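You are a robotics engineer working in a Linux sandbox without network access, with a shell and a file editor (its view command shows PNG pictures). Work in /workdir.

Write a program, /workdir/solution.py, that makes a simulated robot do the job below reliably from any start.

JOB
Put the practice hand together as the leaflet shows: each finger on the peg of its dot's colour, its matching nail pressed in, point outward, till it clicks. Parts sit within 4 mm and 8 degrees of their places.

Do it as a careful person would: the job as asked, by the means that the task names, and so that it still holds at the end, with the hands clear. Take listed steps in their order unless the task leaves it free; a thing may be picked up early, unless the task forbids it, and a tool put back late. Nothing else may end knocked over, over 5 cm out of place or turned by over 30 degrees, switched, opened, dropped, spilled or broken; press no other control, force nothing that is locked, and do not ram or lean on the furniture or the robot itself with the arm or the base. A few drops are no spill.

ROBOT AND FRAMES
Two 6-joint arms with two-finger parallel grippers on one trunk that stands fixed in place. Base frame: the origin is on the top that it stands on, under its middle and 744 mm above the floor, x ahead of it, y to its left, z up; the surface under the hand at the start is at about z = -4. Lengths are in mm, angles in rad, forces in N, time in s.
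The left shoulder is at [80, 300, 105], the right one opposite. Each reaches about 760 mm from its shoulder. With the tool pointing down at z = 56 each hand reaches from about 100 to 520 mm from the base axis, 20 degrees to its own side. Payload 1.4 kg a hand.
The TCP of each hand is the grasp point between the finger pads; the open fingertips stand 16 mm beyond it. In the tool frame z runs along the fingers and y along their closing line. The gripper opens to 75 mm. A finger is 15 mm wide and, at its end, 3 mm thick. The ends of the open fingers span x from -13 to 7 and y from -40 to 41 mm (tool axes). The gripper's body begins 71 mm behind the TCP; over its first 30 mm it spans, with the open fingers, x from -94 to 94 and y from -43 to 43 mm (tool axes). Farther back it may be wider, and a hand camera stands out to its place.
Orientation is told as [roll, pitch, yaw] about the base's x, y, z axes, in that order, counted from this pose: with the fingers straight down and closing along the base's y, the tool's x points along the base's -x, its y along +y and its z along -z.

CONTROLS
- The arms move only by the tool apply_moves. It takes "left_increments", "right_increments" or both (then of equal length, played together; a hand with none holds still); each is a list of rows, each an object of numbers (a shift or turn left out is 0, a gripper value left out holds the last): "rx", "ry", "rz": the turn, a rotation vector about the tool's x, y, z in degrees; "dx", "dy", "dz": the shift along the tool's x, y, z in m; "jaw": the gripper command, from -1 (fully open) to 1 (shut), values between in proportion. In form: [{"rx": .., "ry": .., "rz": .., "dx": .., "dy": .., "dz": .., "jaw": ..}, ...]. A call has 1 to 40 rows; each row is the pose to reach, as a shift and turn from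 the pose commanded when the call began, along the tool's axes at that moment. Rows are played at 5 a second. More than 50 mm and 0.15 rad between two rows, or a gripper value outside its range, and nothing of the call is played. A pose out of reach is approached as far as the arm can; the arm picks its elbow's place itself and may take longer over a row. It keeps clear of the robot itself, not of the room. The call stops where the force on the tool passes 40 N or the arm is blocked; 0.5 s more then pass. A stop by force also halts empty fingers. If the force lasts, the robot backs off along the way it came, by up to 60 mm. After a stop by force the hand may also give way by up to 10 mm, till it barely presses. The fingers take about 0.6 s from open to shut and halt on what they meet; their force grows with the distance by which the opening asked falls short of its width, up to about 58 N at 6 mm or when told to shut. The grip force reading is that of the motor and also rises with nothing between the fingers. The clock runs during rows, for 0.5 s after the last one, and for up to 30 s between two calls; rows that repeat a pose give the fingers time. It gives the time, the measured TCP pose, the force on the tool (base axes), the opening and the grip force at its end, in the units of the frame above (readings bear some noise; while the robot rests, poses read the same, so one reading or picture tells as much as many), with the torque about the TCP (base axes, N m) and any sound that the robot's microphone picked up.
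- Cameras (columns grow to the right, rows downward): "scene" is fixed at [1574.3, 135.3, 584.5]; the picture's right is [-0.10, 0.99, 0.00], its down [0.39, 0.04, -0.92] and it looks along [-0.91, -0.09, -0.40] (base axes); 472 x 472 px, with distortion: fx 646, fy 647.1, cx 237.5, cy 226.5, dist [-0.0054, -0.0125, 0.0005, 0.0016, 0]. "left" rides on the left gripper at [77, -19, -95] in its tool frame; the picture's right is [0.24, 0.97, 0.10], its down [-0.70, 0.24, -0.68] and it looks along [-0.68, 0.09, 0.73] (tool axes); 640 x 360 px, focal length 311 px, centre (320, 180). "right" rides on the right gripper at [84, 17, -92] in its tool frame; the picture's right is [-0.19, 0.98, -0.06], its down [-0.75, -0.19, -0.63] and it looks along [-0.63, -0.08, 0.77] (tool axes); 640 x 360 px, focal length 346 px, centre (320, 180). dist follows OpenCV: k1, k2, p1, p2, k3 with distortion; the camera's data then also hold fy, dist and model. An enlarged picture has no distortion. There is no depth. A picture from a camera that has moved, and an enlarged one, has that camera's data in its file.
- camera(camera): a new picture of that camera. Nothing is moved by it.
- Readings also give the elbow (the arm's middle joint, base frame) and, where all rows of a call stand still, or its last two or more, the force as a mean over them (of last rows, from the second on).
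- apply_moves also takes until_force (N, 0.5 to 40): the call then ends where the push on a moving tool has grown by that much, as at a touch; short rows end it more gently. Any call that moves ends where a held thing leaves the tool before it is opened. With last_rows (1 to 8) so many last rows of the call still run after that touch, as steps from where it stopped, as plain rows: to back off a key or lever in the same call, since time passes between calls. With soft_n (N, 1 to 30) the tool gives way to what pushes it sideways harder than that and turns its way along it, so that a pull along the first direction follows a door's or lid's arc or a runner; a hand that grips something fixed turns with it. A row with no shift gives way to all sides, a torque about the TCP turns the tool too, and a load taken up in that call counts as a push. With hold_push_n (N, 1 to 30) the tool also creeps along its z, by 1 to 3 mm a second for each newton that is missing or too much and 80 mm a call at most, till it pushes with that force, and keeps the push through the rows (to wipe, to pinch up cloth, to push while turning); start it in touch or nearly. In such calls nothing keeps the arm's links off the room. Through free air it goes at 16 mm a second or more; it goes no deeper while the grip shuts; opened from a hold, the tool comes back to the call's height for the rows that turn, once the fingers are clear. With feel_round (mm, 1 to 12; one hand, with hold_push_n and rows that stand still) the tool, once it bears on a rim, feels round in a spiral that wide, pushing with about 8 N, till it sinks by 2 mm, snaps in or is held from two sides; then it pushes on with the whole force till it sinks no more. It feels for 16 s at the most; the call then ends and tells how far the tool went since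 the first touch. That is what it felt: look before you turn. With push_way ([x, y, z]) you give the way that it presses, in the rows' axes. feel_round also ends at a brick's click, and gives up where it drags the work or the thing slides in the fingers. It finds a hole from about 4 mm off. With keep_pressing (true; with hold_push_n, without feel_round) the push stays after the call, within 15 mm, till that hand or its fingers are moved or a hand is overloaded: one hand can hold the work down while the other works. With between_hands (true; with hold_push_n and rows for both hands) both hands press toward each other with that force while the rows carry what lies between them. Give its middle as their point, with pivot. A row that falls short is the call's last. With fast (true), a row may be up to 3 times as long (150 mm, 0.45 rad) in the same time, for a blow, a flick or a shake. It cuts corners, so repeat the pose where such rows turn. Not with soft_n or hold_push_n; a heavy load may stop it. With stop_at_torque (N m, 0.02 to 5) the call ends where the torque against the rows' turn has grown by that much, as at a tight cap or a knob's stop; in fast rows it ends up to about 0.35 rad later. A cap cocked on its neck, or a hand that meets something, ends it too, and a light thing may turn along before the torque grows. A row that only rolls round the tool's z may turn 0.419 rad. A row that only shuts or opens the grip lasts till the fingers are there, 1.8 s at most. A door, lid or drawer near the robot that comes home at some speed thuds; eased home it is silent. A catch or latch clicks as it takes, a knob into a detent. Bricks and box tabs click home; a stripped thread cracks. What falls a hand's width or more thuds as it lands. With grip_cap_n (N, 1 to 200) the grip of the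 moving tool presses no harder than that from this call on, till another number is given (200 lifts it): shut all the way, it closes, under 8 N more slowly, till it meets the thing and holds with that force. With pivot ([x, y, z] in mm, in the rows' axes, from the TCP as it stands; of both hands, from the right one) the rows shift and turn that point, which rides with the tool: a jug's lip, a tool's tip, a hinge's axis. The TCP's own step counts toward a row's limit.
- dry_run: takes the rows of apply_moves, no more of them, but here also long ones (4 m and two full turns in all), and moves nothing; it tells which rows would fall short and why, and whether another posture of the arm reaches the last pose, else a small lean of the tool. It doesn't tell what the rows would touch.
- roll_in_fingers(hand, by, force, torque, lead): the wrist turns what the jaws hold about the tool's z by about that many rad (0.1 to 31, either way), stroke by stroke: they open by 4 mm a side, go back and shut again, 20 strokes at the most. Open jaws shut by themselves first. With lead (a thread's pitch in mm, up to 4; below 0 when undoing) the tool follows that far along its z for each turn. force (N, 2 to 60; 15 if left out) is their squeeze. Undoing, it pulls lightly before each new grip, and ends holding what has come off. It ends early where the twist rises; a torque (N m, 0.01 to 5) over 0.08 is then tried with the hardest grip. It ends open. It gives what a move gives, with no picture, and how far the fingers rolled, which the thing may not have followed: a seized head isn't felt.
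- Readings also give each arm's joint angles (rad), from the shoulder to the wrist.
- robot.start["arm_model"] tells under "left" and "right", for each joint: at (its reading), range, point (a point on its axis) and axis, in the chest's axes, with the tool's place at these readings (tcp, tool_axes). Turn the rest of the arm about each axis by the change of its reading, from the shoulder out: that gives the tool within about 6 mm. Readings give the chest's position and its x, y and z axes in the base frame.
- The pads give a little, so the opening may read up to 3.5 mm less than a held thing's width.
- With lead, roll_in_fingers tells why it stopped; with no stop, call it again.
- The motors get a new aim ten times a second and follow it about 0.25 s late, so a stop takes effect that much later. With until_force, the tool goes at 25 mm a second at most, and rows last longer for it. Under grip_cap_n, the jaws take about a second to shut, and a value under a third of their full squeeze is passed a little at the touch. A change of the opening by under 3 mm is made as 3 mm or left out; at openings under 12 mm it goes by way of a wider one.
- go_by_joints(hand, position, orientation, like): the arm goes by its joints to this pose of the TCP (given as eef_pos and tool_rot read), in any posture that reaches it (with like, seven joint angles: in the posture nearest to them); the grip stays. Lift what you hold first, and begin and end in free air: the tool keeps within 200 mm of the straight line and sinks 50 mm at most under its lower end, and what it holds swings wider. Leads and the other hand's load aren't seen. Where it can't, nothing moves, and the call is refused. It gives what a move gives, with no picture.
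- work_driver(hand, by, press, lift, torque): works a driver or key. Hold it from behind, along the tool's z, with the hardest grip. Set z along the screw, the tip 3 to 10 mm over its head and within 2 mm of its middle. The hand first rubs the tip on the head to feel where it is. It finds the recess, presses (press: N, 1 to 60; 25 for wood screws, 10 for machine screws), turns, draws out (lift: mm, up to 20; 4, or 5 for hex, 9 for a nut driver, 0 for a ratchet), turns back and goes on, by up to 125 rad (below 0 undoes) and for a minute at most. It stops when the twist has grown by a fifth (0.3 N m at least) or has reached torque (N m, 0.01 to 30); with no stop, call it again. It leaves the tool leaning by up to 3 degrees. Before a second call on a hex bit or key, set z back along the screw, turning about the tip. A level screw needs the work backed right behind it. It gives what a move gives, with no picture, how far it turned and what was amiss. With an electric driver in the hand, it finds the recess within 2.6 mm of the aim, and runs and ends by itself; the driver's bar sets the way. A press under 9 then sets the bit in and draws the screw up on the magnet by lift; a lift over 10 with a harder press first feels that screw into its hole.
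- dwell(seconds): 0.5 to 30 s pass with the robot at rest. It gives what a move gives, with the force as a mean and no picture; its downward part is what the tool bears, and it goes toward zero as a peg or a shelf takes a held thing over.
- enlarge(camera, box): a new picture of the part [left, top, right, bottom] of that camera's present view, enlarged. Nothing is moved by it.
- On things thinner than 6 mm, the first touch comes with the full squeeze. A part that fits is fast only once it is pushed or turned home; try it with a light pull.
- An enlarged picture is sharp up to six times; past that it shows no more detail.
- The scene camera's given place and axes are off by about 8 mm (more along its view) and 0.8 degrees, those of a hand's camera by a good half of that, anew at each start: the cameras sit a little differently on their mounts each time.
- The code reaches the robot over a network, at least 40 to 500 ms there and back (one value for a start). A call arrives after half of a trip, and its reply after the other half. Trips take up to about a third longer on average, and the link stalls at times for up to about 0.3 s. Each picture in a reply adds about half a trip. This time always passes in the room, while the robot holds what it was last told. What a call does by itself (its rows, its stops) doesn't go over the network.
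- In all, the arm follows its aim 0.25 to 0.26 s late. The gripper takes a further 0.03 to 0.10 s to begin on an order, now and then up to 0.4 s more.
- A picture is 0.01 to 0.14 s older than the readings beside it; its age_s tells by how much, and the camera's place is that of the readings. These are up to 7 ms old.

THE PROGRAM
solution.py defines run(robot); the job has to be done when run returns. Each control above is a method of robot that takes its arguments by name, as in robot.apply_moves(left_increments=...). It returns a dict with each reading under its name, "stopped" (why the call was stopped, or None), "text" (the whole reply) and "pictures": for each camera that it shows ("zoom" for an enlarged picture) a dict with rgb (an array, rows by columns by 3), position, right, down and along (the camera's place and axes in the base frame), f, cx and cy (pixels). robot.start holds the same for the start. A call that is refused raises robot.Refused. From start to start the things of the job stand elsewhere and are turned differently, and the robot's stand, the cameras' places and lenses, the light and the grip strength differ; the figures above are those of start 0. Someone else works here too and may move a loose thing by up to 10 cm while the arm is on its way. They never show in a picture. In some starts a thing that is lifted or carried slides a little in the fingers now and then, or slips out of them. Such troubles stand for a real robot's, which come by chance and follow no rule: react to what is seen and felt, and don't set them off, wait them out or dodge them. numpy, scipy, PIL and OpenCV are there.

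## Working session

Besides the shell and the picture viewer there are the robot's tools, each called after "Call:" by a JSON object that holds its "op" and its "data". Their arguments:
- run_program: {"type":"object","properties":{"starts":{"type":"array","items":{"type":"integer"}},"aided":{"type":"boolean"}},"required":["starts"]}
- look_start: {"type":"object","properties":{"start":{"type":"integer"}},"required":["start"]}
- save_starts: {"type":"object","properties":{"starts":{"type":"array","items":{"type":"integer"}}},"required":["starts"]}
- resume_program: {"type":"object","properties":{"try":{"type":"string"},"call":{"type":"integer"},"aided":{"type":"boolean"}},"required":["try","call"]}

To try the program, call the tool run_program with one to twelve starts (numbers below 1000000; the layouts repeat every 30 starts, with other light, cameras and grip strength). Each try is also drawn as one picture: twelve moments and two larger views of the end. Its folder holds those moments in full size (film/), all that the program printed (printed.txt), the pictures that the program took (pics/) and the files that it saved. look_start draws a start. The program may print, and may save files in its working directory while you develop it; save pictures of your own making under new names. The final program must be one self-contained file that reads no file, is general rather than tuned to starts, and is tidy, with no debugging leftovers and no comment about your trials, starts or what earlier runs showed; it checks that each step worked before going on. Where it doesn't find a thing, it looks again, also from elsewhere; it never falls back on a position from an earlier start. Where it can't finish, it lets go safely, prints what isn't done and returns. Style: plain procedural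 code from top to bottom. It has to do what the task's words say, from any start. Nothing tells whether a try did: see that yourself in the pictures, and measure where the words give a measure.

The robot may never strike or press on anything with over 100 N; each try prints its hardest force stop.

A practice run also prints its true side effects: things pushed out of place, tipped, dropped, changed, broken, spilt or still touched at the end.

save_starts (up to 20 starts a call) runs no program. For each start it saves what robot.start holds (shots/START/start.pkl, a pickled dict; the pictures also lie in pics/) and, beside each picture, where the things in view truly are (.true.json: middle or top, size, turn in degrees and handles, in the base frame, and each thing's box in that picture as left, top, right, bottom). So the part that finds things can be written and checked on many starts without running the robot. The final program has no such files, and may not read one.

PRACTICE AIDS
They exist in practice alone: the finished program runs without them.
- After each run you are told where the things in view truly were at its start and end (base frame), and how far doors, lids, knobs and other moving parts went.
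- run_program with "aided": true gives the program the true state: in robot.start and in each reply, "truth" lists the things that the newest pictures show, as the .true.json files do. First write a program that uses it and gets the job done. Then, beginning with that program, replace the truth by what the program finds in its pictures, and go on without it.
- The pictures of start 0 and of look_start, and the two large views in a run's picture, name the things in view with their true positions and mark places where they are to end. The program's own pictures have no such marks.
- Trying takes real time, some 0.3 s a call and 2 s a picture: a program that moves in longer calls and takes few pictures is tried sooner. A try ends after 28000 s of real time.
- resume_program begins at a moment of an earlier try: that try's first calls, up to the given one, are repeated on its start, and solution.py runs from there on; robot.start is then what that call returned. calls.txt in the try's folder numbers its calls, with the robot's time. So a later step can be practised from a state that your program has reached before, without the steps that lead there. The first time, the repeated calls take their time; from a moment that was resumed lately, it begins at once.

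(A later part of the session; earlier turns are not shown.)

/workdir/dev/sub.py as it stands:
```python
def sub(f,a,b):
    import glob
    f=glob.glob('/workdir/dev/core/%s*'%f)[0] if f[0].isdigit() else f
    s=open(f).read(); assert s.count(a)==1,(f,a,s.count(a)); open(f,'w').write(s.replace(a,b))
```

```bash
cd /workdir; cat dev/core/55_move.py dev/core/60_plan.py dev/core/70_look.py
```

```text
# ---------------------------------------------------------------- moving

STIFFNESS = np.array([80.0, 80, 80, 10, 10, 10])  # N m per rad of each joint
LAG = np.array([0, 0.004, 0.005, -0.0055, 0, 0])  # rad by which each joint mostly rests short
EMPTY = 1.0  # shut jaws that read less hold nothing


def listen(reply):
    SOUNDS.extend(re.findall('snap|pop', str(reply.get('heard'))))
    return reply


def note(reply):
    for hand, arm in ARMS.items():
        arm.update(q=posture(arm, read_tool(reply, hand), stretch=True), opening=reply[hand + '_grip_width'])
    return listen(reply)


def take_command(robot, hand):
    """Make the arm's present pose its command, from which the next rows count."""
    arm = ARMS[hand]
    arm.update(command=arm['q'], halted=False)
    tool = skeleton(arm, arm['q'])[0] @ DOWN
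    note(robot.go_by_joints(hand=hand, position=tool[:3, 3].tolist(),
                            orientation=Rotation.from_matrix(tool[:3, :3]).as_euler('xyz').tolist()))


def play(robot, hand, postures, opening=None, **options):
    """Command one posture after the other, and the jaws' opening. Gives the last reply."""
    arm = ARMS[hand]
    for first in range(0, len(postures), 24):
        back, rows = np.linalg.inv(skeleton(arm, arm['command'])[0]), []
        for q in postures[first:first + 24]:
            d = untwist(back @ skeleton(arm, q)[0])
            rows.append(dict(zip(('dx', 'dy', 'dz', 'rx', 'ry', 'rz'), np.r_[d[:3] / 1000, np.degrees(d[3:])].tolist())))
            if opening is not None:
                rows[-1]['jaw'] = float(1 - 2 * opening / 75)
        reply = note(robot.apply_moves(**{hand + '_increments': rows}, **options))
        arm['command'] = q
        if reply['stopped'] or opening is None and 'out of reach' in reply['text']:
            arm.update(command=arm['q'], halted=True)
            raise RuntimeError('the %s arm stopped: %s' % (hand, reply['stopped'] or 'out of reach'))
    return reply


def go(robot, hand, goal):
    """Go to a posture by a free way."""
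    postures = [ARMS[hand]['command']]
    for corner in route(hand, goal):
        postures += between(hand, postures[-1], corner) + [corner]
    play(robot, hand, postures[1:])


def park(robot, hand):
    if abs(ARMS[hand]['q'] - ARMS[hand]['rest']).max() > 0.1:
        go(robot, hand, ARMS[hand]['rest'])


def travel(robot, hand, goal):
    park(robot, other_hand(hand))
    go(robot, hand, goal)


def set_jaws(robot, hand, opening, **options):
    return play(robot, hand, [ARMS[hand]['command']] * 2, opening, **options)


def wake(robot):
    """Read the arms' geometry and raise them, each in its own upright plane."""
    begin_belief()
    for hand, outward in zip(HANDS, (0.2, -0.2)):
        rest = np.array([outward, -0.25, 0.95, 1.55, 0, 0])
        ARMS[hand] = dict(describe_arm(robot.start, hand), rest=rest, lag=LAG, way_out=None)
    note(robot.start)
    for hand, arm in ARMS.items():
        take_command(robot, hand)
        measure(take_view(robot, hand), [hand])
        set_jaws(robot, hand, 18)
        high = np.r_[arm['q'][0], arm['rest'][1:]]
        play(robot, hand, between(hand, arm['command'], high) + between(hand, high, arm['rest']))
# ---------------------------------------------------------------- choosing grips
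# A grip is the tool's pose on a part; a hold is a hand with a grip.

HOVER = 40  # mm above a part or its seat, from where a hand looks and goes straight down
STAND_OFF = 80  # mm from a part in the other hand, from where a hand goes straight in
PITCHES = np.r_[np.arange(-5, 6) * 0.14, np.outer((-1, 1), (0.77, 0.83, 0.87, 0.91, 0.95)).ravel()]


def span(name, grip):
    """How wide a part is between the jaws of a grip."""
    colour, sort = name.split()
    box = np.array((2 * FINGER[colour][1], 33, FINGER_TOP) if sort == 'finger' else (2 * NAIL[colour], 20, 14.6))
    x, y, z = size_of(name) * box * grip[:3, 1]
    return min((np.hypot(x, z) + abs(y)) / (1.001 - grip[1, 1] ** 2), 67)


def grip_cost(name, grip):
    """How badly a grip serves: it should be square to the part, from above, and near a finger's socket."""
    roll = abs(np.arctan2(grip[0, 2], -grip[2, 2]))
    askew = abs(roll - np.round(roll / (np.pi / 2)) * np.pi / 2) + 1.2 * abs(grip[1, 1])
    off = (moved(grip, (0, 0, 11))[1] + (15 if name.endswith('finger') else 2.5)) / 10
    return 4 * np.arcsin(grip[1, 2]) ** 2 + 4 * askew + 3 * (roll > np.pi / 4) + min(off ** 2, 3)


def grips(name, up=UP):
    """Ways to hold a part whose axes have this way up, roughly the best first: their cost, and the grip."""
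    colour, sort = name.split()
    size, face = size_of(name), turn(1, np.round(np.arctan2(up[0], up[2] + 0.2) / (np.pi / 2)) * np.pi / 2)
    if sort == 'finger':
        places = [(-14, 10.5), (-22, 10), (3, 10.5), (8, 10.5), (28 - FINGER[colour][0], 7)]
        skews, sides, sole = np.arange(-3, 4) * 0.26, np.arange(-3, 4) * 0.18, 3.0
    else:
        places, skews, sides, sole = [(-2.5, 7.3), (-15.5, 6.8)], (-0.3, 0, 0.3), np.arange(-4, 5) * 0.18, 0.6
    tools, floor = np.eye(4)[None], (skin_of(name) @ up).min() * size + sole
    for choices in ([at(0, y * size, z * size) @ face for y, z in places], [turn(2, angle) for angle in skews],
                    [turn(1, angle) for angle in sides], [turn(0, angle) for angle in PITCHES],
                    [at(yaw=way * np.pi / 2) @ DOWN @ at(z=-JAW_TIP) for way in (-1, 1)]):
        tools = (tools[:, None] @ np.array(choices)).reshape(-1, 4, 4)
    for tool in sorted(tools, key=lambda tool: grip_cost(name, tool)):
        shut, wide = (moved(tool, jaw_cuts(opening)[:, 0]) for opening in (15, span(name, tool) + 8))
        bite = ((moved(tool, (0, 0, JAW_TIP)) - shut) @ face[:3, 2]).max(1).min()
        wanted = 7.5 if sort == 'finger' else 4 if abs(face[0, 2]) > 0.5 else max(0.8 + 3 * abs(tool[1, 2]), 1.2)
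        sink, fall = -tool[:3, 2] @ face[:3, 2], max(-tool[:3, 2] @ up, 0.1)
        depth = min((wanted - bite) / sink, ((wide @ up).min() - floor) / fall, 6)
        if fall > 0.4 and bite + depth * sink > (-3.5 if sort == 'finger' else -0.6 if up[2] > 0.9 else -2):
            yield grip_cost(name, tool), tool @ at(z=depth)


def tries(tool):
    """How often a hand has gone for this pose before."""
    return sum((abs(tool - other) < [.05, .05, .05, 3]).all() for other in TRIED)


def trouble(hand, tool, room, opening, spare):
    """How awkward it is to come straight down to a pose: 0 if not at all, inf if it cannot be done."""
    q = reach(hand, tool, 0.06)
    high = None if q is None else reach(hand, at(z=HOVER) @ tool, 0.06)
    if high is None:
        return np.inf
    balls = hand_balls(hand, opening)
    free = min(clearance(hand, q, room, balls), clearance(hand, high, room, balls) - 3)
    slack = abs(q[:, None] - ARMS[hand]['range']).min()
    return np.inf if free < -1 else max(spare - free, 0) + 3 * max(-free, 0) + 4 * max(0.2 - slack, 0) + tries(tool) / 2


def seating(name, hand, grip, room):
    """How awkward it is to seat a part with a hold."""
    cost = grip_cost(name, grip)
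    return cost + trouble(hand, seat_pose(name) @ grip, room, span(name, grip) + 2, 0.5) if cost < 2.6 else np.inf


def seatings(name):
    """The three best holds for seating a part, and the cost above which it pays to change to them."""
    rooms, best = {hand: surroundings(hand, riders(name)) for hand in HANDS}, [(np.inf,)] * 3
    for cost, grip in grips(name):
        if cost > min(best[-1][0], 2.6):
            break
        best += [(seating(name, hand, grip, rooms[hand]), hand, grip) for hand in HANDS]
        best = sorted(best, key=lambda option: option[0])[:3]
    if best[0][0] == np.inf:
        raise RuntimeError("no hand can reach the %s's seat" % name)
    return [option[1:] for option in best if option[0] < np.inf], best[0][0] + (1 if name.endswith('finger') else 2)


def catches(name):
    """The grips by which a hand takes a part from the other: from above, or a pinch of a nail's point."""
    square = [grip for cost, grip in itertools.takewhile(lambda option: option[0] < 3.4, grips(name))
              if abs(grip[0, 1]) > 0.999 and abs(grip[1, 2]) < 0.45 and (cost < 1 or name.endswith('finger'))]
    point = at(0, -12 * size_of(name), 6.8 * size_of(name)) @ turn(0, np.pi / 2)
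    return square + [point @ DOWN @ at(z=-JAW_TIP, yaw=yaw) for yaw in (0, np.pi) if name.endswith('nail')]


def side_by_side(name, hand, grip, catch):
    """Is there room on a part for one hand with a grip and the other with a catch?"""
    hands = ((hand, grip), (other_hand(hand), catch))
    return apart(*(placed(tool, np.vstack([hand_balls(owner, span(name, tool) + more) for more in (-4, 2, 8)]))
                   for owner, tool in hands)) > 2.5


def best_pick(name):
    """The hold by which to pick a part up, with a view to what has to follow."""
    here, detour, offers = rigid(place_of(name)), seatings(name)[1], catches(name)
    without = riders(name) + ['holder'] * (THINGS[name]['parent'] == 'holder')
    rooms, best, least = {hand: surroundings(hand, without) for hand in HANDS}, None, np.inf
    for cost, grip in grips(name, here[2, :3]):
        if cost + min(cost, detour) > least or best and cost > best[0] + 1.5:
            break
        for hand in HANDS:
            total = cost + trouble(hand, here @ grip, rooms[hand], span(name, grip) + 8, 2.5)
            if total < least:
                total += min(seating(name, hand, grip, rooms[hand]), detour)
            if total < least and here[2, 2] < 0.9:
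                total += 0 if any(side_by_side(name, hand, grip, catch) for catch in offers) else 3
            if total < least:
                best, least = (cost, hand, grip), total
    if best is None:
        miss(name, 'no hand can take the %s')
    return best[1:]


def free_spot(name, lie, holds):
    """A pose for a part on the bare table between the things that suits all these holds, or None."""
    rooms = {hand: surroundings(hand) for hand in HANDS}
    taken = [arm['foot'][:2] for arm in ARMS.values()] + BELIEF['table']
    sides, things = ConvexHull(taken).equations, dict(rooms[holds[0][0]], floor=-np.inf)
    spots = CHANCE.uniform(np.min(taken, axis=0), np.max(taken, axis=0), (1500, 2))
    spots = spots[(spots @ sides[:, :2].T + sides[:, 2]).max(1) < -40]
    cost = sum((np.linalg.norm(spots - ARMS[hand]['foot'][:2], axis=1) - 340) ** 2 / 100 for hand, _ in holds)
    cost += 0.1 * np.linalg.norm(spots - place_of(name)[:2, 3], axis=1)
    corners = np.c_[corners_of(name), np.zeros(len(corners_of(name)))]
    poses = (at(x, y, 0, CHANCE.uniform(-np.pi, np.pi)) @ lie for x, y in spots[np.argsort(cost)])
    for T in itertools.islice((T for T in poses if gap(things, placed(T, corners)) > 35), 150):
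        if all(trouble(hand, T @ grip, rooms[hand], span(name, grip) + 8, 0.3) < 0.2 for hand, grip in holds):
            return T
    return None


def meeting_costs(giver, q, grip, catch, rooms):
    """A little for the height, and far more for joints near their ends and for too little room."""
    spot, taker = skeleton(ARMS[giver], q)[0] @ np.linalg.inv(grip), other_hand(giver)
    yield spot[2, 3] / 1000 + max(abs(spot[1, 3]) - 200, 0) / 200
    postures = []
    for back, (hand, tool) in itertools.product((0, STAND_OFF), ((giver, grip), (taker, catch))):
        arm, tool = ARMS[hand], spot @ tool @ at(z=-back)
        q = posture(arm, tool, stretch=True)
        yield 10 * np.maximum(0.22 + (arm['range'] - q[:, None]) * [1, -1], 0).sum() + max(0.5 - q[2], 0)
        yield np.linalg.norm((skeleton(arm, q)[0] - tool)[:3, 3]) / 20 if q[2] < 0.1 else 0
        postures.append((hand, q))
    bodies = [arm_balls(hand, q, ROUGH_HAND) for hand, q in postures]
    yield max(20 - apart(bodies[0][-8:], bodies[1]), 20 - apart(bodies[0], bodies[1][-8:]), 0) / 10
    for (hand, _), body in zip(postures, bodies):
        body = np.vstack([body, (*spot[:3, 3], 70)])
        yield max(40 - gap(rooms[hand], body), beyond_work(body) - 85, 0) / 15


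def meeting(giver, grip, catch):
    """A pose for a part in the air in which one hand can give it to the other, or None."""
    rooms = {hand: surroundings(hand) for hand in HANDS}
    q, cost = best_posture(giver, meeting_costs, grip, catch, rooms)
    return skeleton(ARMS[giver], q)[0] @ np.linalg.inv(grip) if cost < 1 else None
# ---------------------------------------------------------------- looking

LOOKOUTS = [(340, 0), (320, 280), (580, 80), (130, 80), (520, 330), (200, 420), (720, 150)]  # x, y to its side


def close_view(robot, hand, places):
    """A view from where the hand is, sharpest around some places."""
    view = take_view(robot, hand)
    enlarge_on(robot, view, places, 12)
    return view


def outline_of(name):
    return moved(place_of(name), corners_of(name))


def nearest_hand(place):
    return min(HANDS, key=lambda hand: np.linalg.norm(ARMS[hand]['foot'] - place))


def look_around(robot, hand, target, distance, names):
    """Look at a place from a new side. Gives the names of the things that were seen."""
    if not held_by(hand) and ARMS[hand]['opening'] < 70 and not BELIEF['floor']:
        set_jaws(robot, hand, 75)
    travel(robot, hand, vantage(hand, np.array(target, float), distance))
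    view, seen = overview(robot, hand), []
    for name in names:
        if carriers(name)[-1] in HANDS:
            continue
        if (name not in MISSING and doubt_of(view, name) < 12 and measure(view, [name])
                or (name in MISSING or name not in DONE) and find(view, name)):
            seen.append(name)
            if MISSING.pop(name, None) is not None:
                front = corners_of(name)[:, 1] < (0 if name == 'leaflet' else np.inf)
                BELIEF['table'] += list(outline_of(name)[front, :2])
    return seen


def survey(robot):
    """Find the things from high above, then let each arm take its bearings on the board."""
    wanted, sightings = NAMES[:-len(COLOURS)], dict.fromkeys(HANDS, 0)
    for round_ in range(4):
        for hand, side in zip(HANDS, (1, -1)):
            for k in (2 * round_, 2 * round_ + 1):
                if sightings[hand] < 4 or not all(name in THINGS for name in wanted):
                    x, y = LOOKOUTS[k % len(LOOKOUTS)]
                    sightings[hand] += len(look_around(robot, hand, (x, side * y, 0), 520, wanted))
    if 'board' not in THINGS:
        raise RuntimeError('the board is nowhere to be seen')
    BELIEF['floor'] = 0
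    for hand, distance in itertools.product(HANDS[::-1], (340, 260)):
        look_around(robot, hand, place_of('board')[:3, 3], distance, wanted)


def miss(name, why='the %s is not where it was'):
    MISSING.setdefault(name, 0)
    raise RuntimeError(why % name)


def look_for(robot, name):
    """Look once more for a missing thing: first around where it was believed, then all over the table."""
    last = next(place_of(other)[:3, 3] for other in (name, 'holder', 'board') if other in THINGS)
    near = nearest_hand(last)
    looks = [(near, last, 260), (near, last, 340), (other_hand(near), last, 300), (near, last, 200)]
    looks += [(hand, (x, y * side, 0), 400) for hand, side in zip(HANDS, (1, -1)) for x, y in LOOKOUTS[:6]]
    look = looks[MISSING[name] % len(looks)]
    MISSING[name] += 1
    look_around(robot, *look, sorted(NAMES, key=lambda other: other in PARTS and other in MISSING))
```

```bash
cd /workdir; cat dev/core/80_work.py dev/core/90_run.py
```

```text
# ---------------------------------------------------------------- picking up and setting down

IN_JAWS = [.2, .1, .2, .005, .005, .005]  # how far a held part creeps between two looks
ON_RIM = {4: 7, 11: 2.5, 18: 1.5}  # N -> mm: a part that stays higher at this push stands on its seat's rim


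def aim(hand, tool):
    q = reach(hand, tool, 0.015)
    if q is None:
        raise RuntimeError("a place is out of the %s arm's reach" % hand)
    return q


def approach(robot, hand, goal):
    """Go to hover over a pose."""
    TRIED.append(goal)
    travel(robot, hand, aim(hand, at(z=HOVER) @ goal))
    ARMS[hand]['way_out'] = HOVER * UP


def close_in(robot, hand, goal, distances, within=np.inf):
    """Come straight toward a pose in steps, each making up for what the joints lagged in the last.

    The last step is repeated till the jaws' tips are within so many mm in x, y and z.
    """
    arm = ARMS[hand]
    for distance in distances + distances[-1:] * 4:
        tool = at(*distance * unit(arm['way_out'])) @ goal
        play(robot, hand, between(hand, arm['command'], aim(hand, tool) + arm['lag'], 10))
        arm['lag'] = np.clip(0.4 * arm['lag'] + 0.6 * (arm['command'] - arm['q']), -0.025, 0.025)
        error = np.linalg.norm(moved(place_of(hand) - tool, (0, 0, JAW_TIP)) / within)
        if distance == distances[-1] and error < 1:
            return
    if error > 3:
        raise RuntimeError('something is in the way of the %s hand' % hand)


def press(robot, hand, goal, place, force):
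    """Push straight down at a place, with the tool at a pose. Gives how far above that it stays."""
    arm, q = ARMS[hand], aim(hand, goal)
    lean = force * weight_torque(*true_skeleton(hand, q)[1:], place) / STIFFNESS
    steps = between(hand, arm['command'], q + arm['lag'] + lean, 3 + force / 4)
    play(robot, hand, steps + steps[-1:])
    return (moved(place_of(hand) @ np.linalg.inv(goal), place) - place)[2]


def withdraw(robot, hand):
    """Back straight out, the way that the hand has come in."""
    arm = ARMS[hand]
    way = HOVER * UP if arm['way_out'] is None else arm['way_out']
    steps = (reach(hand, at(*shift) @ place_of(hand), 0.01) for shift in np.linspace(8 * unit(way), way, 6))
    steps = [q + LAG for q in itertools.takewhile(lambda q: q is not None, steps)]
    arm.update(way_out=None, lag=LAG)
    if steps:
        play(robot, hand, between(hand, arm['command'], steps[0], 12) + steps[1:])


def grip_on(name):
    return np.linalg.inv(local_pose(name))


def check_hold(robot, hand, name):
    """Measure how a part sits in the jaws, in which it may have slid or rolled."""
    view, before = close_view(robot, hand, outline_of(name)), outline_of(name)
    loosen(name, IN_JAWS)
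    if not measure(view, [name], least=0.7) or abs(outline_of(name) - before).max() > 1.5:
        if not choose(sharpen(view), name, places_in_jaws(name)):
            miss(name, 'the %s does not show in the jaws')


def grasp(robot, hand, name, grip, doubt, within):
    """From close by: look at a part, close in on it, and shut the jaws."""
    for distances, tolerance in (((HOVER - 10, 24, 18), np.inf), ((9, 4, 0), within)):
        loosen(name, doubt)
        if not measure(close_view(robot, hand, outline_of(name)), [name]):
            miss(name)
        close_in(robot, hand, rigid(place_of(name)) @ grip, distances, tolerance)
    set_jaws(robot, hand, 0)
    if ARMS[hand]['opening'] < EMPTY:
        miss(name, 'the jaws have missed the %s')
    put(name, hand, np.linalg.solve(place_of(hand), rigid(place_of(name))), [1, 1, 1, .1, .05, .05])


def pick(robot, name, hand, grip):
    set_jaws(robot, hand, span(name, grip) + 8)
    approach(robot, hand, rigid(place_of(name)) @ grip)
    grasp(robot, hand, name, grip, [1.5, 1.5, 0, 0, 0, .03], (1.4, 1.4, 0.6) if name.endswith('nail') else 1.8)
    withdraw(robot, hand)
    check_hold(robot, hand, name)


def set_down(robot, name, hand, spot):
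    approach(robot, hand, spot @ grip_on(name))
    if name not in MISSING:
        check_hold(robot, hand, name)
    goal, opening = spot @ grip_on(name), ARMS[hand]['opening']
    close_in(robot, hand, goal, (16, 7, 2), 2.5)
    press(robot, hand, goal, goal[:3, 3], 1)
    set_jaws(robot, hand, opening + 9)
    put(name, None, spot, [2, 2, .3, .02, .02, .05])
    withdraw(robot, hand)
    if not measure(close_view(robot, hand, outline_of(name)), [name], least=0.75):
        miss(name)


def put_aside(robot, name, hand):
    """Lay a held part on the bare table, whichever way up."""
    holds = [(hand, grip_on(name))]
    balls = present_balls(hand)
    hanging = at(z=(balls[:, 2] + balls[:, 3]).max() + 0.5) @ DOWN @ local_pose(name)
    for lie in (lies(name, None)[0], hanging):
        spot = free_spot(name, lie, holds)
        if spot is not None:
            return set_down(robot, name, hand, spot)
    raise RuntimeError('there is no room to set the %s down' % name)


def hand_over(robot, name, giver, catch, spot):
    taker = other_hand(giver)
    set_jaws(robot, taker, span(name, catch) + 8)
    travel(robot, giver, aim(giver, spot @ grip_on(name)))
    check_hold(robot, giver, name)
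    if not side_by_side(name, giver, grip_on(name), catch):
        raise RuntimeError('the %s has slid in the jaws' % name)
    goal = rigid(place_of(name)) @ catch
    go(robot, taker, aim(taker, goal @ at(z=-STAND_OFF)))
    ARMS[taker]['way_out'] = -STAND_OFF * goal[:3, 2]
    close_in(robot, taker, goal, (60, HOVER))
    grasp(robot, taker, name, catch, [1.5, 1.5, 1.5, .02, .02, .02], 0.9)
    set_jaws(robot, giver, ARMS[giver]['opening'] + 10)
    ARMS[taker]['way_out'], ARMS[giver]['way_out'] = None, -STAND_OFF * place_of(giver)[:3, 2]
    withdraw(robot, giver)
    check_hold(robot, taker, name)


def change_grip(robot, name, hand, goals):
    """Get a held part nearer to one of some holds: set it down upright, or give it to the other hand."""
    grip, taker = grip_on(name), other_hand(hand)
    for holds in [[(hand, grip), goal] for goal in goals] + [[(hand, grip)]] if grip[2, 2] < -0.5 else []:
        spot = free_spot(name, lies(name, None)[0], holds)
        if spot is not None:
            return set_down(robot, name, hand, spot)
    room = surroundings(taker)
    offers = sorted(catches(name), key=lambda catch: min(seating(name, taker, catch, room), grip_cost(name, catch) + 2))
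    for catch in itertools.islice((catch for catch in offers if side_by_side(name, hand, grip, catch)), 6):
        spot = meeting(hand, grip, catch)
        if spot is not None:
            return hand_over(robot, name, hand, catch, spot)
    return put_aside(robot, name, hand)


# ---------------------------------------------------------------- fitting

def seat_error(name):
    """How far a part is shifted and turned from its seat."""
    if THINGS[name]['parent'] != seat_of(name)[0]:
        return np.full(6, np.inf)
    return abs(untwist(np.linalg.solve(seat_of(name)[1], local_pose(name))))


def stands_in_seat(name):
    return (seat_error(name) < [3, 3, 9, .25, .25, .15]).all()


def sits_home(name):
    return (seat_error(name) < [2.5, 2.5, 2.2, .1, .1, .1]).all()


def clicks():
    return SOUNDS.count('snap') - SOUNDS.count('pop')


def look_at_board(robot, hand, name):
    """Measure a part together with the board and all on it, which may have been nudged."""
    for other in {name, *riders('board')}:
        play_in_seat = [.2, .2, .1, .002, .02, .01] if 'finger' in other else [.1, .1, .1, .005, .005, .005]
        loosen(other, {None: [1, 1, 0, 0, 0, .01], hand: IN_JAWS}.get(THINGS[other]['parent'], play_in_seat))
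    view = close_view(robot, hand, np.vstack([outline_of(name), seat_pose(name)[:3, 3]]))
    seen = measure(view, dict.fromkeys([name] + riders('board')))
    if seat_of(name)[0] not in seen:
        MISSING.setdefault('board', 0)
        miss(seat_of(name)[0])
    if name not in seen and name != held_by(hand):
        miss(name)


def press_in(robot, hand, name, goal):
    """Press harder and harder till a finger is down or a nail clicks, and ease off. Did it go down?"""
    nail, before, seat = name.endswith('nail'), clicks(), seat_pose(name)[:3, 3]
    for force in (0, 4, 11, 18, 24) + (29,) * (not held_by(hand)):
        height = press(robot, hand, goal, seat, force)
        if held_by(hand) and height > ON_RIM.get(force, np.inf) and clicks() == before:
            return False
        if clicks() > before if nail else force > 4 and height < 0.5:
            break
    return press(robot, hand, goal, seat, 3 if nail else 1) < 3 or clicks() > before


def confirm(robot, hand, name):
    """Leave a part in its seat and see that it is home. A nail must have clicked."""
    withdraw(robot, hand)
    set_jaws(robot, hand, 50)
    put(name, *seat_of(name), [.7, .7, 1, .02, .03, .03])
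    look_at_board(robot, hand, name)
    if not (clicks() > sum(part.endswith('nail') for part in DONE) if name.endswith('nail') else sits_home(name)):
        raise RuntimeError('the %s is not home yet' % name)
    DONE.add(name)


def insert(robot, name, hand):
    nail, goal = name.endswith('nail'), seat_pose(name) @ grip_on(name)
    rim = size_of(name) * (TAB_LENGTH if nail else PEG_HEIGHT)
    stray = at(*CHANCE.normal(0, min(0.25 * tries(goal), 1), 2))
    approach(robot, hand, goal)
    check_hold(robot, hand, name)
    for heights, within in (((rim + 16, rim + 10), np.inf), ((rim + 6, rim + 3, rim + 1), (0.6, 0.6, 3))):
        look_at_board(robot, hand, name)
        goal = stray @ seat_pose(name) @ grip_on(name)
        close_in(robot, hand, goal, heights, within)
    if not press_in(robot, hand, name, goal):
        raise RuntimeError('the %s has not gone into its seat' % name)
    set_jaws(robot, hand, ARMS[hand]['opening'] + (8 if nail else 4.5))
    put(name, *seat_of(name), IN_JAWS)
    confirm(robot, hand, name)


def push_home(robot, name, hand, grip):
    """Press from above on a part that stands in its seat but is not home."""
    top = size_of(name) * np.array([0, -1, NAIL_TOP if name.endswith('nail') else FINGER_TOP - 1])
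    tool = at(*top - moved(grip, (0, 0, JAW_TIP))) @ grip
    set_jaws(robot, hand, 50)
    approach(robot, hand, seat_pose(name) @ tool)
    look_at_board(robot, hand, name)
    set_jaws(robot, hand, 3)
    goal, proud = seat_pose(name) @ tool, seat_error(name)[2]
    close_in(robot, hand, goal, (proud + 14, proud + 7, proud + 3), (0.8, 0.8, 3))
    press_in(robot, hand, name, goal)
    confirm(robot, hand, name)
# ---------------------------------------------------------------- the job

PATIENCE = 60  # for each part: a step uses one of it, a step that goes wrong four


def recover(robot):
    """After a step went wrong: note what has slipped out of the hands, and back them out."""
    for hand, arm in ARMS.items():
        name = held_by(hand)
        if name and arm['opening'] < EMPTY:
            put(name, None, at(*place_of(name)[:2, 3]), ON_TABLE)
            MISSING.setdefault(name, 0)
        if arm['halted'] or arm['way_out'] is not None:
            withdraw(robot, hand)
        if arm['halted']:
            take_command(robot, hand)


def attempt(robot, step, *arguments):
    """Take a step, and tell whether it worked."""
    try:
        recover(robot)
        step(robot, *arguments)
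    except (RuntimeError, robot.Refused) as setback:
        print(setback)
        return False
    return True


def advance(robot, name):
    """Take the next step that brings a part nearer to its seat."""
    for hand in HANDS:
        if held_by(hand) in MISSING or held_by(hand) not in (None, name):
            return put_aside(robot, held_by(hand), hand)
    for needed in ('board', seat_of(name)[0], name):
        if needed in MISSING:
            return look_for(robot, needed)
    hand, (holds, detour) = THINGS[name]['parent'], seatings(name)
    if stands_in_seat(name):
        return push_home(robot, name, *holds[0])
    if hand not in HANDS:
        return pick(robot, name, *best_pick(name))
    if seating(name, hand, grip_on(name), surroundings(hand)) < detour + 0.7:
        return insert(robot, name, hand)
    return change_grip(robot, name, hand, holds)


def inspect(robot):
    """Look the finished hand over, and take back what does not show in its seat."""
    for name in PARTS:
        loosen(name, [.5, .5, 1.5, .02, .02, .02] if name.endswith('finger') else IN_JAWS)
    middle = np.mean([seat_pose(name)[:3, 3] for name in PARTS], axis=0)
    unseen = set(PARTS)
    for distance in (230, 260, 300):
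        if unseen:
            unseen -= set(look_around(robot, nearest_hand(middle), middle, distance, ['board'] + PARTS))
    DONE.difference_update(name for name in PARTS if name in unseen or not sits_home(name))


def assemble(robot):
    """Fit the parts in the leaflet's order, each till it is done or the patience with it ends."""
    patience = dict.fromkeys(PARTS, PATIENCE)
    while len(DONE) < len(PARTS):
        name = next(part for part in PARTS if part not in DONE)
        if patience[name] <= 0:
            return False
        patience[name] -= 1 if attempt(robot, advance, name) else 4
        DONE.difference_update([part for part in DONE if not stands_in_seat(part)])
    return True


def stand_back(robot):
    for hand in HANDS:
        if held_by(hand):
            put_aside(robot, held_by(hand), hand)
    for hand in HANDS:
        park(robot, hand)


def run(robot):
    wake(robot)
    if any(attempt(robot, survey) for _ in range(3)):
        for _ in range(3):
            if not assemble(robot) or attempt(robot, inspect) and len(DONE) == len(PARTS):
                break
    if not any(attempt(robot, stand_back) for _ in range(4)):
        print('Not done: the hands are not clear.')
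    if len(DONE) < len(PARTS):
        print('Not done:', ', '.join(name for name in PARTS if name not in DONE))
    else:
        print('The practice hand is together.')
```

```bash
cd /workdir; cat dev/t_rec.py dev/t_dev.py dev/mk.py dev/th.py dev/tp.sh dev/sum.sh dev/L.sh; nproc
```

```text
import pickle, time, traceback
_REC=dict(n=0,truth={},calls=[],snaps=[],clock=0)
_LOG=open('log.txt','w')
np.set_printoptions(precision=2,suppress=True,linewidth=220)
import builtins
def log(*a): builtins.print('%4d %6.1f'%(_REC['n'],_REC['clock']),*a,file=_LOG,flush=True)
class _Rec:
    def __init__(s,r):
        s.r=r; s.start=r.start; s.Refused=r.Refused
        for t in r.start.get('truth',[]): _REC['truth'][t['name']]=dict(t,n=0)
    def __getattr__(s,k):
        def call(**kw):
            if _REC['n']>_REC.get('limit',1400): raise KeyError('dev limit')
            _REC['n']+=1; r=getattr(s.r,k)(**kw); _REC['clock']=r.get('clock',_REC['clock'])
            for t in r.get('truth') or []: _REC['truth'][t['name']]=dict(t,n=_REC['n'])
            for c,p in r.get('pictures',{}).items(): p['file']='%03d_%s.png'%(_REC['n'],c)
            _REC['calls'].append((_REC['n'],k,kw,{a:b for a,b in r.items() if a!='pictures'}))
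            extra=[l for l in r['text'].split('\n') if k in('apply_moves','dwell','go_by_joints') and l.strip() and not l.startswith(('left','right','clock','chest','head','stops so'))]
            if extra or r['stopped']: log('TEXT',extra,r['stopped'])
            return r
        return call
_develop,_sharpen,_measure,_find,_fit,_play=develop,sharpen,measure,find,fit,play
def develop(p): return dict(_develop(p),file=p.get('file'))
def _strip(ps): return [{k:v for k,v in p.items() if k!='rgb'} for p in ps]
def sharpen(v): v['tiles']=_strip(v['pictures']); return _sharpen(v)
def _snap(kind,v,args):
    _REC['snaps'].append(dict(n=_REC['n'],kind=kind,args=args,truth=dict(_REC['truth']),state=pickle.dumps((ARMS,THINGS,BELIEF,MISSING,DONE)),
        view=dict(hand=v['hand'],pictures=v.get('tiles') or _strip(v['pictures']),big='tiles' in v)))
def d6(T): return untwist(T)*[1,1,1,57.3,57.3,57.3]
def fit(*a,**k):
    r=_fit(*a,**k); _REC['sh']={**_REC.get('sh',{}),**r[2]}; return r
def _sh(): return ' '.join('%s:%d'%(n[:2]+n.split()[-1][0],100*s) for n,s in _REC['sh'].items())
def measure(v,names,*a,**k):
    _snap('measure',v,(list(names),a,k)); _REC['sh']={}; n=list(names)[0]; C=camera_pose(v); P=local_pose(n) if n in THINGS else None
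    r=_measure(v,names,*a,**k)
    if 'tiles' not in v or _REC['sh']: log('  measure',v['hand'][0],_sh(),'' if n in r else 'NOT '+n,'cam',d6(np.linalg.inv(C)@camera_pose(v))[:3].round(1),'' if P is None else d6(np.linalg.inv(P)@local_pose(n)).round(1))
    return r
def find(v,name,*a,**k):
    _snap('find',v,name); _REC['sh']={}; r=_find(v,name,*a,**k)
    if r or _REC['sh']: log('  find',v['hand'][0],name,r,_sh(),(THINGS[name]['parent'],d6(rigid(place_of(name))).round()) if r else '')
    return r
def play(robot,hand,postures,*a,**k):
    try: return _play(robot,hand,postures,*a,**k)
    finally:
        if _REC['calls']: _REC['calls'][-1][3].update(hand=hand,cmd=postures[-1],q=ARMS[hand]['q'],tool=place_of(hand))
def _save():
    pickle.dump({k:_REC[k] for k in('calls','snaps')},open('trace.pkl','wb'))
_close_in,_press,_run,_print,_choose=close_in,press,run,print,choose
def print(*a): log('PRINT',*a)
def err(hand,goal,h=0):
    T=place_of(hand); return (moved(T,(0,0,14))-moved(goal,(0,0,14))-h).round(1),d6(np.linalg.inv(goal)@T)[3:].round(1)
def close_in(robot,hand,goal,heights,*w):
    n=_REC['n']; a=ARMS[hand]; h=heights[-1]
    try: _close_in(robot,hand,goal,heights,*w)
    finally: log('  lower %.1f'%h,'+%d'%(_REC['n']-n-len(heights)),*err(hand,goal,h*unit(a['way_out'])),'lag',((a['command']-a['q'])*1000).round())
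def press(robot,hand,goal,place,force):
    z=_press(robot,hand,goal,place,force); r=_REC['calls'][-1][3]; n=held_by(hand)
    log('  press',force,'%.1f'%z,*err(hand,goal),'F',r.get(hand+'_wrist_force'),r[hand+'_grip_width'],r.get('heard') or '','rel',d6(np.linalg.inv(seat_pose(n))@rigid(place_of(n))).round(1) if n else ''); return z
def _g(g): return '%s p%d r%d k%d %s'%(moved(g,(0,0,JAW_TIP)).round(1),np.degrees(np.arcsin(np.clip(g[1,2],-1,1))),np.degrees(np.arctan2(g[0,2],-g[2,2])),np.degrees(g[1,1]),'rt'[int(g[1,0]<0)])
def choose(v,name,*a):
    if held_by(v['hand'])!=name: return _choose(v,name,*a)
    _snap('choose',v,name); r=_choose(v,name,*a); log('  choose',name,r,_g(grip_on(name))); return r
def _wrap(k,show):
    f=globals()[k]
    def g(robot,*a):
        _REC['snaps'].append(dict(n=_REC['n'],kind='plan',args=(k,)+a,state=pickle.dumps((ARMS,THINGS,BELIEF,MISSING,DONE))))
        log('STEP',k,*show(*a)); return f(robot,*a)
    globals()[k]=g
_wrap('pick',lambda n,h,g:(n,h,_g(g),THINGS[n]['parent']))
_wrap('insert',lambda n,h:(n,h,_g(grip_on(n))))
_wrap('push_home',lambda n,h,g:(n,h,seat_error(n)))
_wrap('set_down',lambda n,h,s:(n,h,_g(grip_on(n)),d6(s).round()))
_wrap('hand_over',lambda n,h,c,s:(n,h,_g(grip_on(n)),'->',_g(c),s[:3,3].round()))
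_wrap('look_for',lambda n:(n,MISSING[n]))
_wrap('inspect',lambda:())
_confirm=confirm
def confirm(robot,hand,name):
    _confirm(robot,hand,name); log('SEATED',name,d6(np.linalg.inv(seat_of(name)[1])@local_pose(name)).round(1),clicks())
def run(robot):
    t=time.time()
    try: _run(_Rec(robot))
    except Exception: log('CRASH',traceback.format_exc()); _print('CRASH')
    log('END %.0f s'%(time.time()-t)); _print(len(DONE),'done',_REC['n'],'calls %.0f s'%(time.time()-t)); _save()
import sys, glob
def source(tail=()):
    parts=[open(f).read().strip('\n') for f in sorted(glob.glob('/workdir/dev/core/*.py'))+['/workdir/dev/'+t for t in tail]]
    return '\n\n\n'.join(parts)+'\n'
def load(tail=()):
    import types
    open('/tmp/sol.py','w').write(source(tail))
    m=types.ModuleType('sol'); exec(compile(source(tail),'/tmp/sol.py','exec'),m.__dict__); return m
if __name__=='__main__':
    open('/workdir/solution.py','w').write(source(sys.argv[1:]))
# handover planning for each lie
import mk,gt,numpy as np,time,itertools,sys
np.set_printoptions(precision=1,suppress=True,linewidth=200)
S=mk.load(); gt.setup(S,7); S.MISSING.clear()
g_=lambda g:'%s p%d r%d k%d %s'%(S.moved(g,(0,0,S.JAW_TIP)).round(),np.degrees(np.arcsin(np.clip(g[1,2],-1,1))),np.degrees(np.arctan2(g[0,2],-g[2,2])),np.degrees(g[1,1]),'rt'[int(g[1,0]<0)])
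for name in sys.argv[1:]:
    if 'nail' in name:
        for c in S.COLOURS: S.put(c+' finger',*S.seat_of(c+' finger'),[0]*6)
    for k,lie in enumerate(S.lies(name,None)[1:]):
        S.put(name,None,S.at(250,-120 if 'finger' in name else 250,0,k*1.3)@lie,[0]*6); t=time.time()
        if 'finger' in name: S.THINGS.pop('holder',0); [S.THINGS.pop(n,0) for n in S.PARTS[5:]]
        try: hand,grip=S.best_pick(name)
        except RuntimeError as e: print(name,k,e); continue
        S.put(name,hand,np.linalg.inv(grip),[0]*6)
        S.set_down=lambda *a:'down'; S.put_aside=lambda *a:'ASIDE'; S.hand_over=lambda r,n,h,c,s:('over',g_(c),s[:3,3].round(),S.posture(S.ARMS[h],s@grip),S.posture(S.ARMS[S.other_hand(h)],s@c))
        print(name,k,hand,g_(grip),*np.atleast_1d(np.array(S.change_grip(None,name,hand,S.seatings(name)[0]),object)),'%.0fs'%(time.time()-t),flush=True)
export OMP_NUM_THREADS=1; (python3 dev/smoke.py ${A:-$(seq 0 14)} > /tmp/a.txt 2>&1 & sleep 1; python3 dev/smoke.py ${B:-$(seq 15 29)} > /tmp/b.txt 2>&1; wait); cat /tmp/a.txt /tmp/b.txt
for d in "$@"; do echo "== $d $(grep STEP runs/$d/log.txt | awk '{k=substr($5,1,1) substr($6,1,1); s=($4=="pick")?toupper(substr($7,1,1)):($4=="hand_over")?"h":($4=="look_for")?"?":($4=="push_home")?"v":($4=="set_down")?"_":($4=="insert")?"i":"I"; if(k!=p && $4!="look_for"){printf " %s:",k;p=k}; printf "%s",s}')"; grep -E "PRINT|TEXT|CRASH|NOT" runs/$d/log.txt | grep -v -E "heard: snap'|is together" | sed -E "s/ +/ /g; s, cam .*,," | cut -c1-${W:-130} | head -${N:-12}; done
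L () 
{ 
    awk -v a=$2 -v b=$3 '$1>=a && $1<=b' runs/$1/log.txt | sed -E 's/ +/ /g; s/\[ /[/g; s/-0\. /0 /g; s/ 0\. / 0 /g' | cut -d' ' -f2,4- | cut -c1-${4:-150}
}
2
```

```bash
cd /workdir/dev && python3 - <<'E'
from sub import sub
sub('30', "span = min(span, upper + fore - 0.01)", "span = np.clip(span, abs(upper - fore) + 0.01, upper + fore - 0.01)")
E
export OMP_NUM_THREADS=1; (timeout 560 python3 th.py "teal finger" "purple finger" > /tmp/th1.txt 2>&1 & sleep 1; timeout 560 python3 th.py "red finger" "teal nail" > /tmp/th2.txt 2>&1; wait); cat /tmp/th1.txt /tmp/th2.txt
```

```text
teal finger 0 right [  6. -15.  11.] p0 r90 k0 t over [  0. -72.   4.] p-8 r0 k0 r [180.  54. 165.] [ 1.2 -0.   1.5  1.2  0.2  1.7] [-0.4 -0.2  2.   0.8 -0.9  0.7] 8s
teal finger 1 right [  0. -15.  17.] p0 r180 k0 r ASIDE 8s
teal finger 2 right [ -6. -15.  11.] p0 r-90 k0 r over [0. 8. 5.] p0 r0 k0 t [ 361. -103.  123.] [ 1.  -0.1  2.   0.6 -0.7  1.8] [-0.6  0.7  1.   1.  -1.1 -0.2] 3s
purple finger 0 right [  6. -15.  11.] p0 r90 k0 t over [  0. -44.   4.] p-8 r0 k0 r [278.  43. 165.] [ 1.2 -0.   1.6  0.9 -0.3  1.8] [-0.4  0.   1.6  0.9 -0.9  0.2] 5s
purple finger 1 right [  0. -15.  17.] p0 r180 k0 r ASIDE 9s
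purple finger 2 right [ -6. -15.  11.] p0 r-90 k0 r over [0. 8. 5.] p-8 r0 k0 t [196.  18. 763.] [ 0.9  0.2  0.5 -0.1  0.3 -1.7] [-0.7 -0.   0.6 -0.1 -0.9 -0.7] 5s
red finger 0 right [  6. -15.  11.] p0 r90 k0 t over [  0. -39.   3.] p0 r0 k0 r [329.   4. 703.] [ 1.1  0.1  0.5  0.3 -0.7 -1.8] [-0.4  0.3  0.5 -0.6 -0.7  0.6] 3s
red finger 1 right [  0. -15.  17.] p0 r180 k0 r over [0. 2. 5.] p-8 r0 k0 t [334. -63. 353.] [ 0.2 -0.1  1.4  0.9  1.1 -1.3] [-0.6 -0.1  2.  -0.7 -0.9 -0.8] 7s
red finger 2 right [ -6. -15.  11.] p0 r-90 k0 r over [0. 8. 5.] p0 r0 k0 t [247.  47. 165.] [ 1.2 -0.   1.6  1.1 -0.   1.8] [-0.4 -0.1  1.9  0.9 -1.   0.4] 3s
teal nail 0 left [ 0. -3.  8.] p-8 r180 k0 t over [  0. -13.   7.] p90 r0 k0 r [424. 198. 165.] [-0.2  0.   1.4  1.3 -0.   1.8] [ 0.7  0.7  1.6 -0.9  0.9  1.9] 3s
teal nail 1 left [ 0. -3.  6.] p0 r20 k0 r down 2s
teal nail 2 left [-0. -3.  7.] p-8 r-20 k0 t down 1s
teal nail 3 left [ 3. -3.  8.] p-8 r90 k0 t over [  0. -13.   7.] p90 r0 k0 r [529. -93. 270.] [-0.5  0.6  0.9  0.3 -0.8  1.3] [ 0.2  0.1  2.1 -0.8  0.2 -1.8] 2s
teal nail 4 left [-3. -3.  8.] p-8 r-90 k0 t over [  0. -13.   7.] p90 r0 k0 r [463. 154. 123.] [ 0.1  0.3  2.2 -0.8 -0.9  1.6] [ 0.7  0.6  1.8 -0.6  0.1 -1.7] 2s
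```

```bash
cd /workdir/dev && python3 - <<'E'
from sub import sub
sub('60', "yield spot[2, 3] / 1000 + max(", "yield (spot[2, 3] / 500) ** 2 + max(")
E
cd /workdir; cat dev/smoke.py; time bash dev/tp.sh
```

```text
# whole run on a fake robot: perfect joints, vision stubbed. TUMBLE=1 lays the parts out in odd lies
import mk,gt,time,sys,os,numpy as np
from fake import Fake
for st in map(int,sys.argv[1:]):
    os.makedirs(f'/tmp/smoke/{st}',exist_ok=True); os.chdir(f'/tmp/smoke/{st}')
    S=mk.load(['t_rec.py','t_dev.py']); F=Fake(S,st); t=time.time(); S._REC['limit']=3000
    def wake(robot):
        gt.setup(S,st)
        for h,a in S.ARMS.items(): F.T[h]=S.skeleton(a,a['q'])[0]; F.w[h]=18; a['lag']=S.LAG*0
        S.MISSING.clear(); S.LAG=S.LAG*0
        for k,n in enumerate(S.PARTS):
            if n not in S.THINGS: S.put(n,*S.seat_of(n),[0]*6)
            elif os.environ.get('TUMBLE'):
                L=S.lies(n,None); T=S.rigid(S.place_of(n))
                if 'nail' in n: T=S.free_spot(n,np.eye(4),[(S.HANDS[k%2],next(S.grips(n))[1])])
                S.put(n,None,T@L[1+k%(len(L)-1)],[0]*6)
    S.wake=wake; S.survey=lambda r:None
    S._measure=lambda v,names,*a,**k:list(names)
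    S._find=lambda v,n,*a,**k:n in S.THINGS
    S._choose=lambda *a:True; S.sharpen=lambda v:v
    S.overview=lambda r,h:S.take_view(r,h)
    S._snap=lambda *a:None; S.doubt_of=lambda *a:2
    sj=S.set_jaws
    S.set_jaws=lambda r,h,o,**k:sj(r,h,o or 13,**k)
    pr=S._press
    def press(r,h,g,p,f):
        z=pr(r,h,g,p,f)
        if f==18: S.SOUNDS.append('snap')
        if f<=3: pr(r,h,g,p,0)
        return 0
    S._press=press; S.PATIENCE=14
    S._print=lambda *a:None
    S.run(F)
    L=open('log.txt').read().split('\n'); o={}
    for w in [l.split() for l in L if 'STEP' in l and 'inspect' not in l]:
        k=w[4][0]+w[5][0]; o[k]=o.get(k,'')+{'pick':w[6][0].upper(),'hand_over':'h','look_for':'?','push_home':'v'}.get(w[3],'')
    print(st,' '.join('%-3s'%v for v in o.values()),F.calls,'%.0fs'%(time.time()-t),list(dict.fromkeys(l[18:70] for l in L if 'PRINT' in l and 'together' not in l)),flush=True)
    if any('CRASH' in l for l in L): print('\n'.join(L[-14:]))
0 RL  R   RL  RL  RL  R   R   RL  RL  RL  611 19s []
1 LL  L   L   L   LL  R   R   R   R   R   462 10s []
2 L   L   LL  LL  LR  R   R   R   R   R   488 12s []
3 LR  RR  LR  RR  R   R   RR  R   L   R   552 17s []
4 L   LL  L   LR  LL  R   R   R   R   R   491 13s []
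5 L   R   LR  LR  R   R   R   R   R   R   461 12s []
6 LL  L   L   L   LR  R   R   R   R   R   458 10s []
7 L   L   L   L   L   R   RR  RL  R   RL  496 12s []
8 RR  L   LL  L   R   R   R   R   R   R   461 12s []
9 R   LL  L   L   R   R   R   R   R   R   434 11s []
10 R   R   RL  LR  R   RR  RR  RL  RR  RR  605 16s []
11 LL  LL  LL  LL  R   R   R   R   R   R   517 13s []
12 LR  R   R   R   LR  R   R   R   R   R   462 12s []
13 R   L   LR  R   LR  R   R   R   R   R   461 11s []
14 LR  R   L   L   L   R   R   R   R   R   436 12s []
15 L   LR  L   LL  L   R   R   R   R   R   464 12s []
16 LR  L   L   LR  RR  RR  RR  RL  RR  RR  637 14s []
17 L   LL  L   L   L   R   R   R   R   R   429 9s []
18 LL  L   R   v   LR  R   R   R   R   R   445 11s []
19 L   LL  L   LR  LL  RL  RL  RL  R   L   587 19s []
20 L   L   L   L   L   R   R   R   R   R   401 9s []
21 LR  L   LR  L   L   R   R   R   R   R   463 12s []
22 R   LL  L   L   LR  R   R   R   R   R   460 10s []
23 L   L   L   RL  RL  L   R   R   L   L   468 16s []
24 L   L   R   R   LR  R   R   R   R   R   433 11s []
25 L   R   L   L   R   R   R   R   R   R   404 9s []
26 R   L   LL  LL  L   L   R   R   L   R   466 12s []
27 LR  RR  R   LR  R   L   R   R   R   R   491 16s []
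28 L   L   L   LL  L   L   L   R   L   L   433 12s []
29 L   L   L   L   LL  R   R   R   R   R   431 12s []
real	3m12.851s
user	6m2.881s
sys	0m12.225s
```

```bash
cd /workdir; cp -r dev/core dev/core_v3; python3 dev/mk.py t_rec.py t_dev.py
```

```text
(no output)
```

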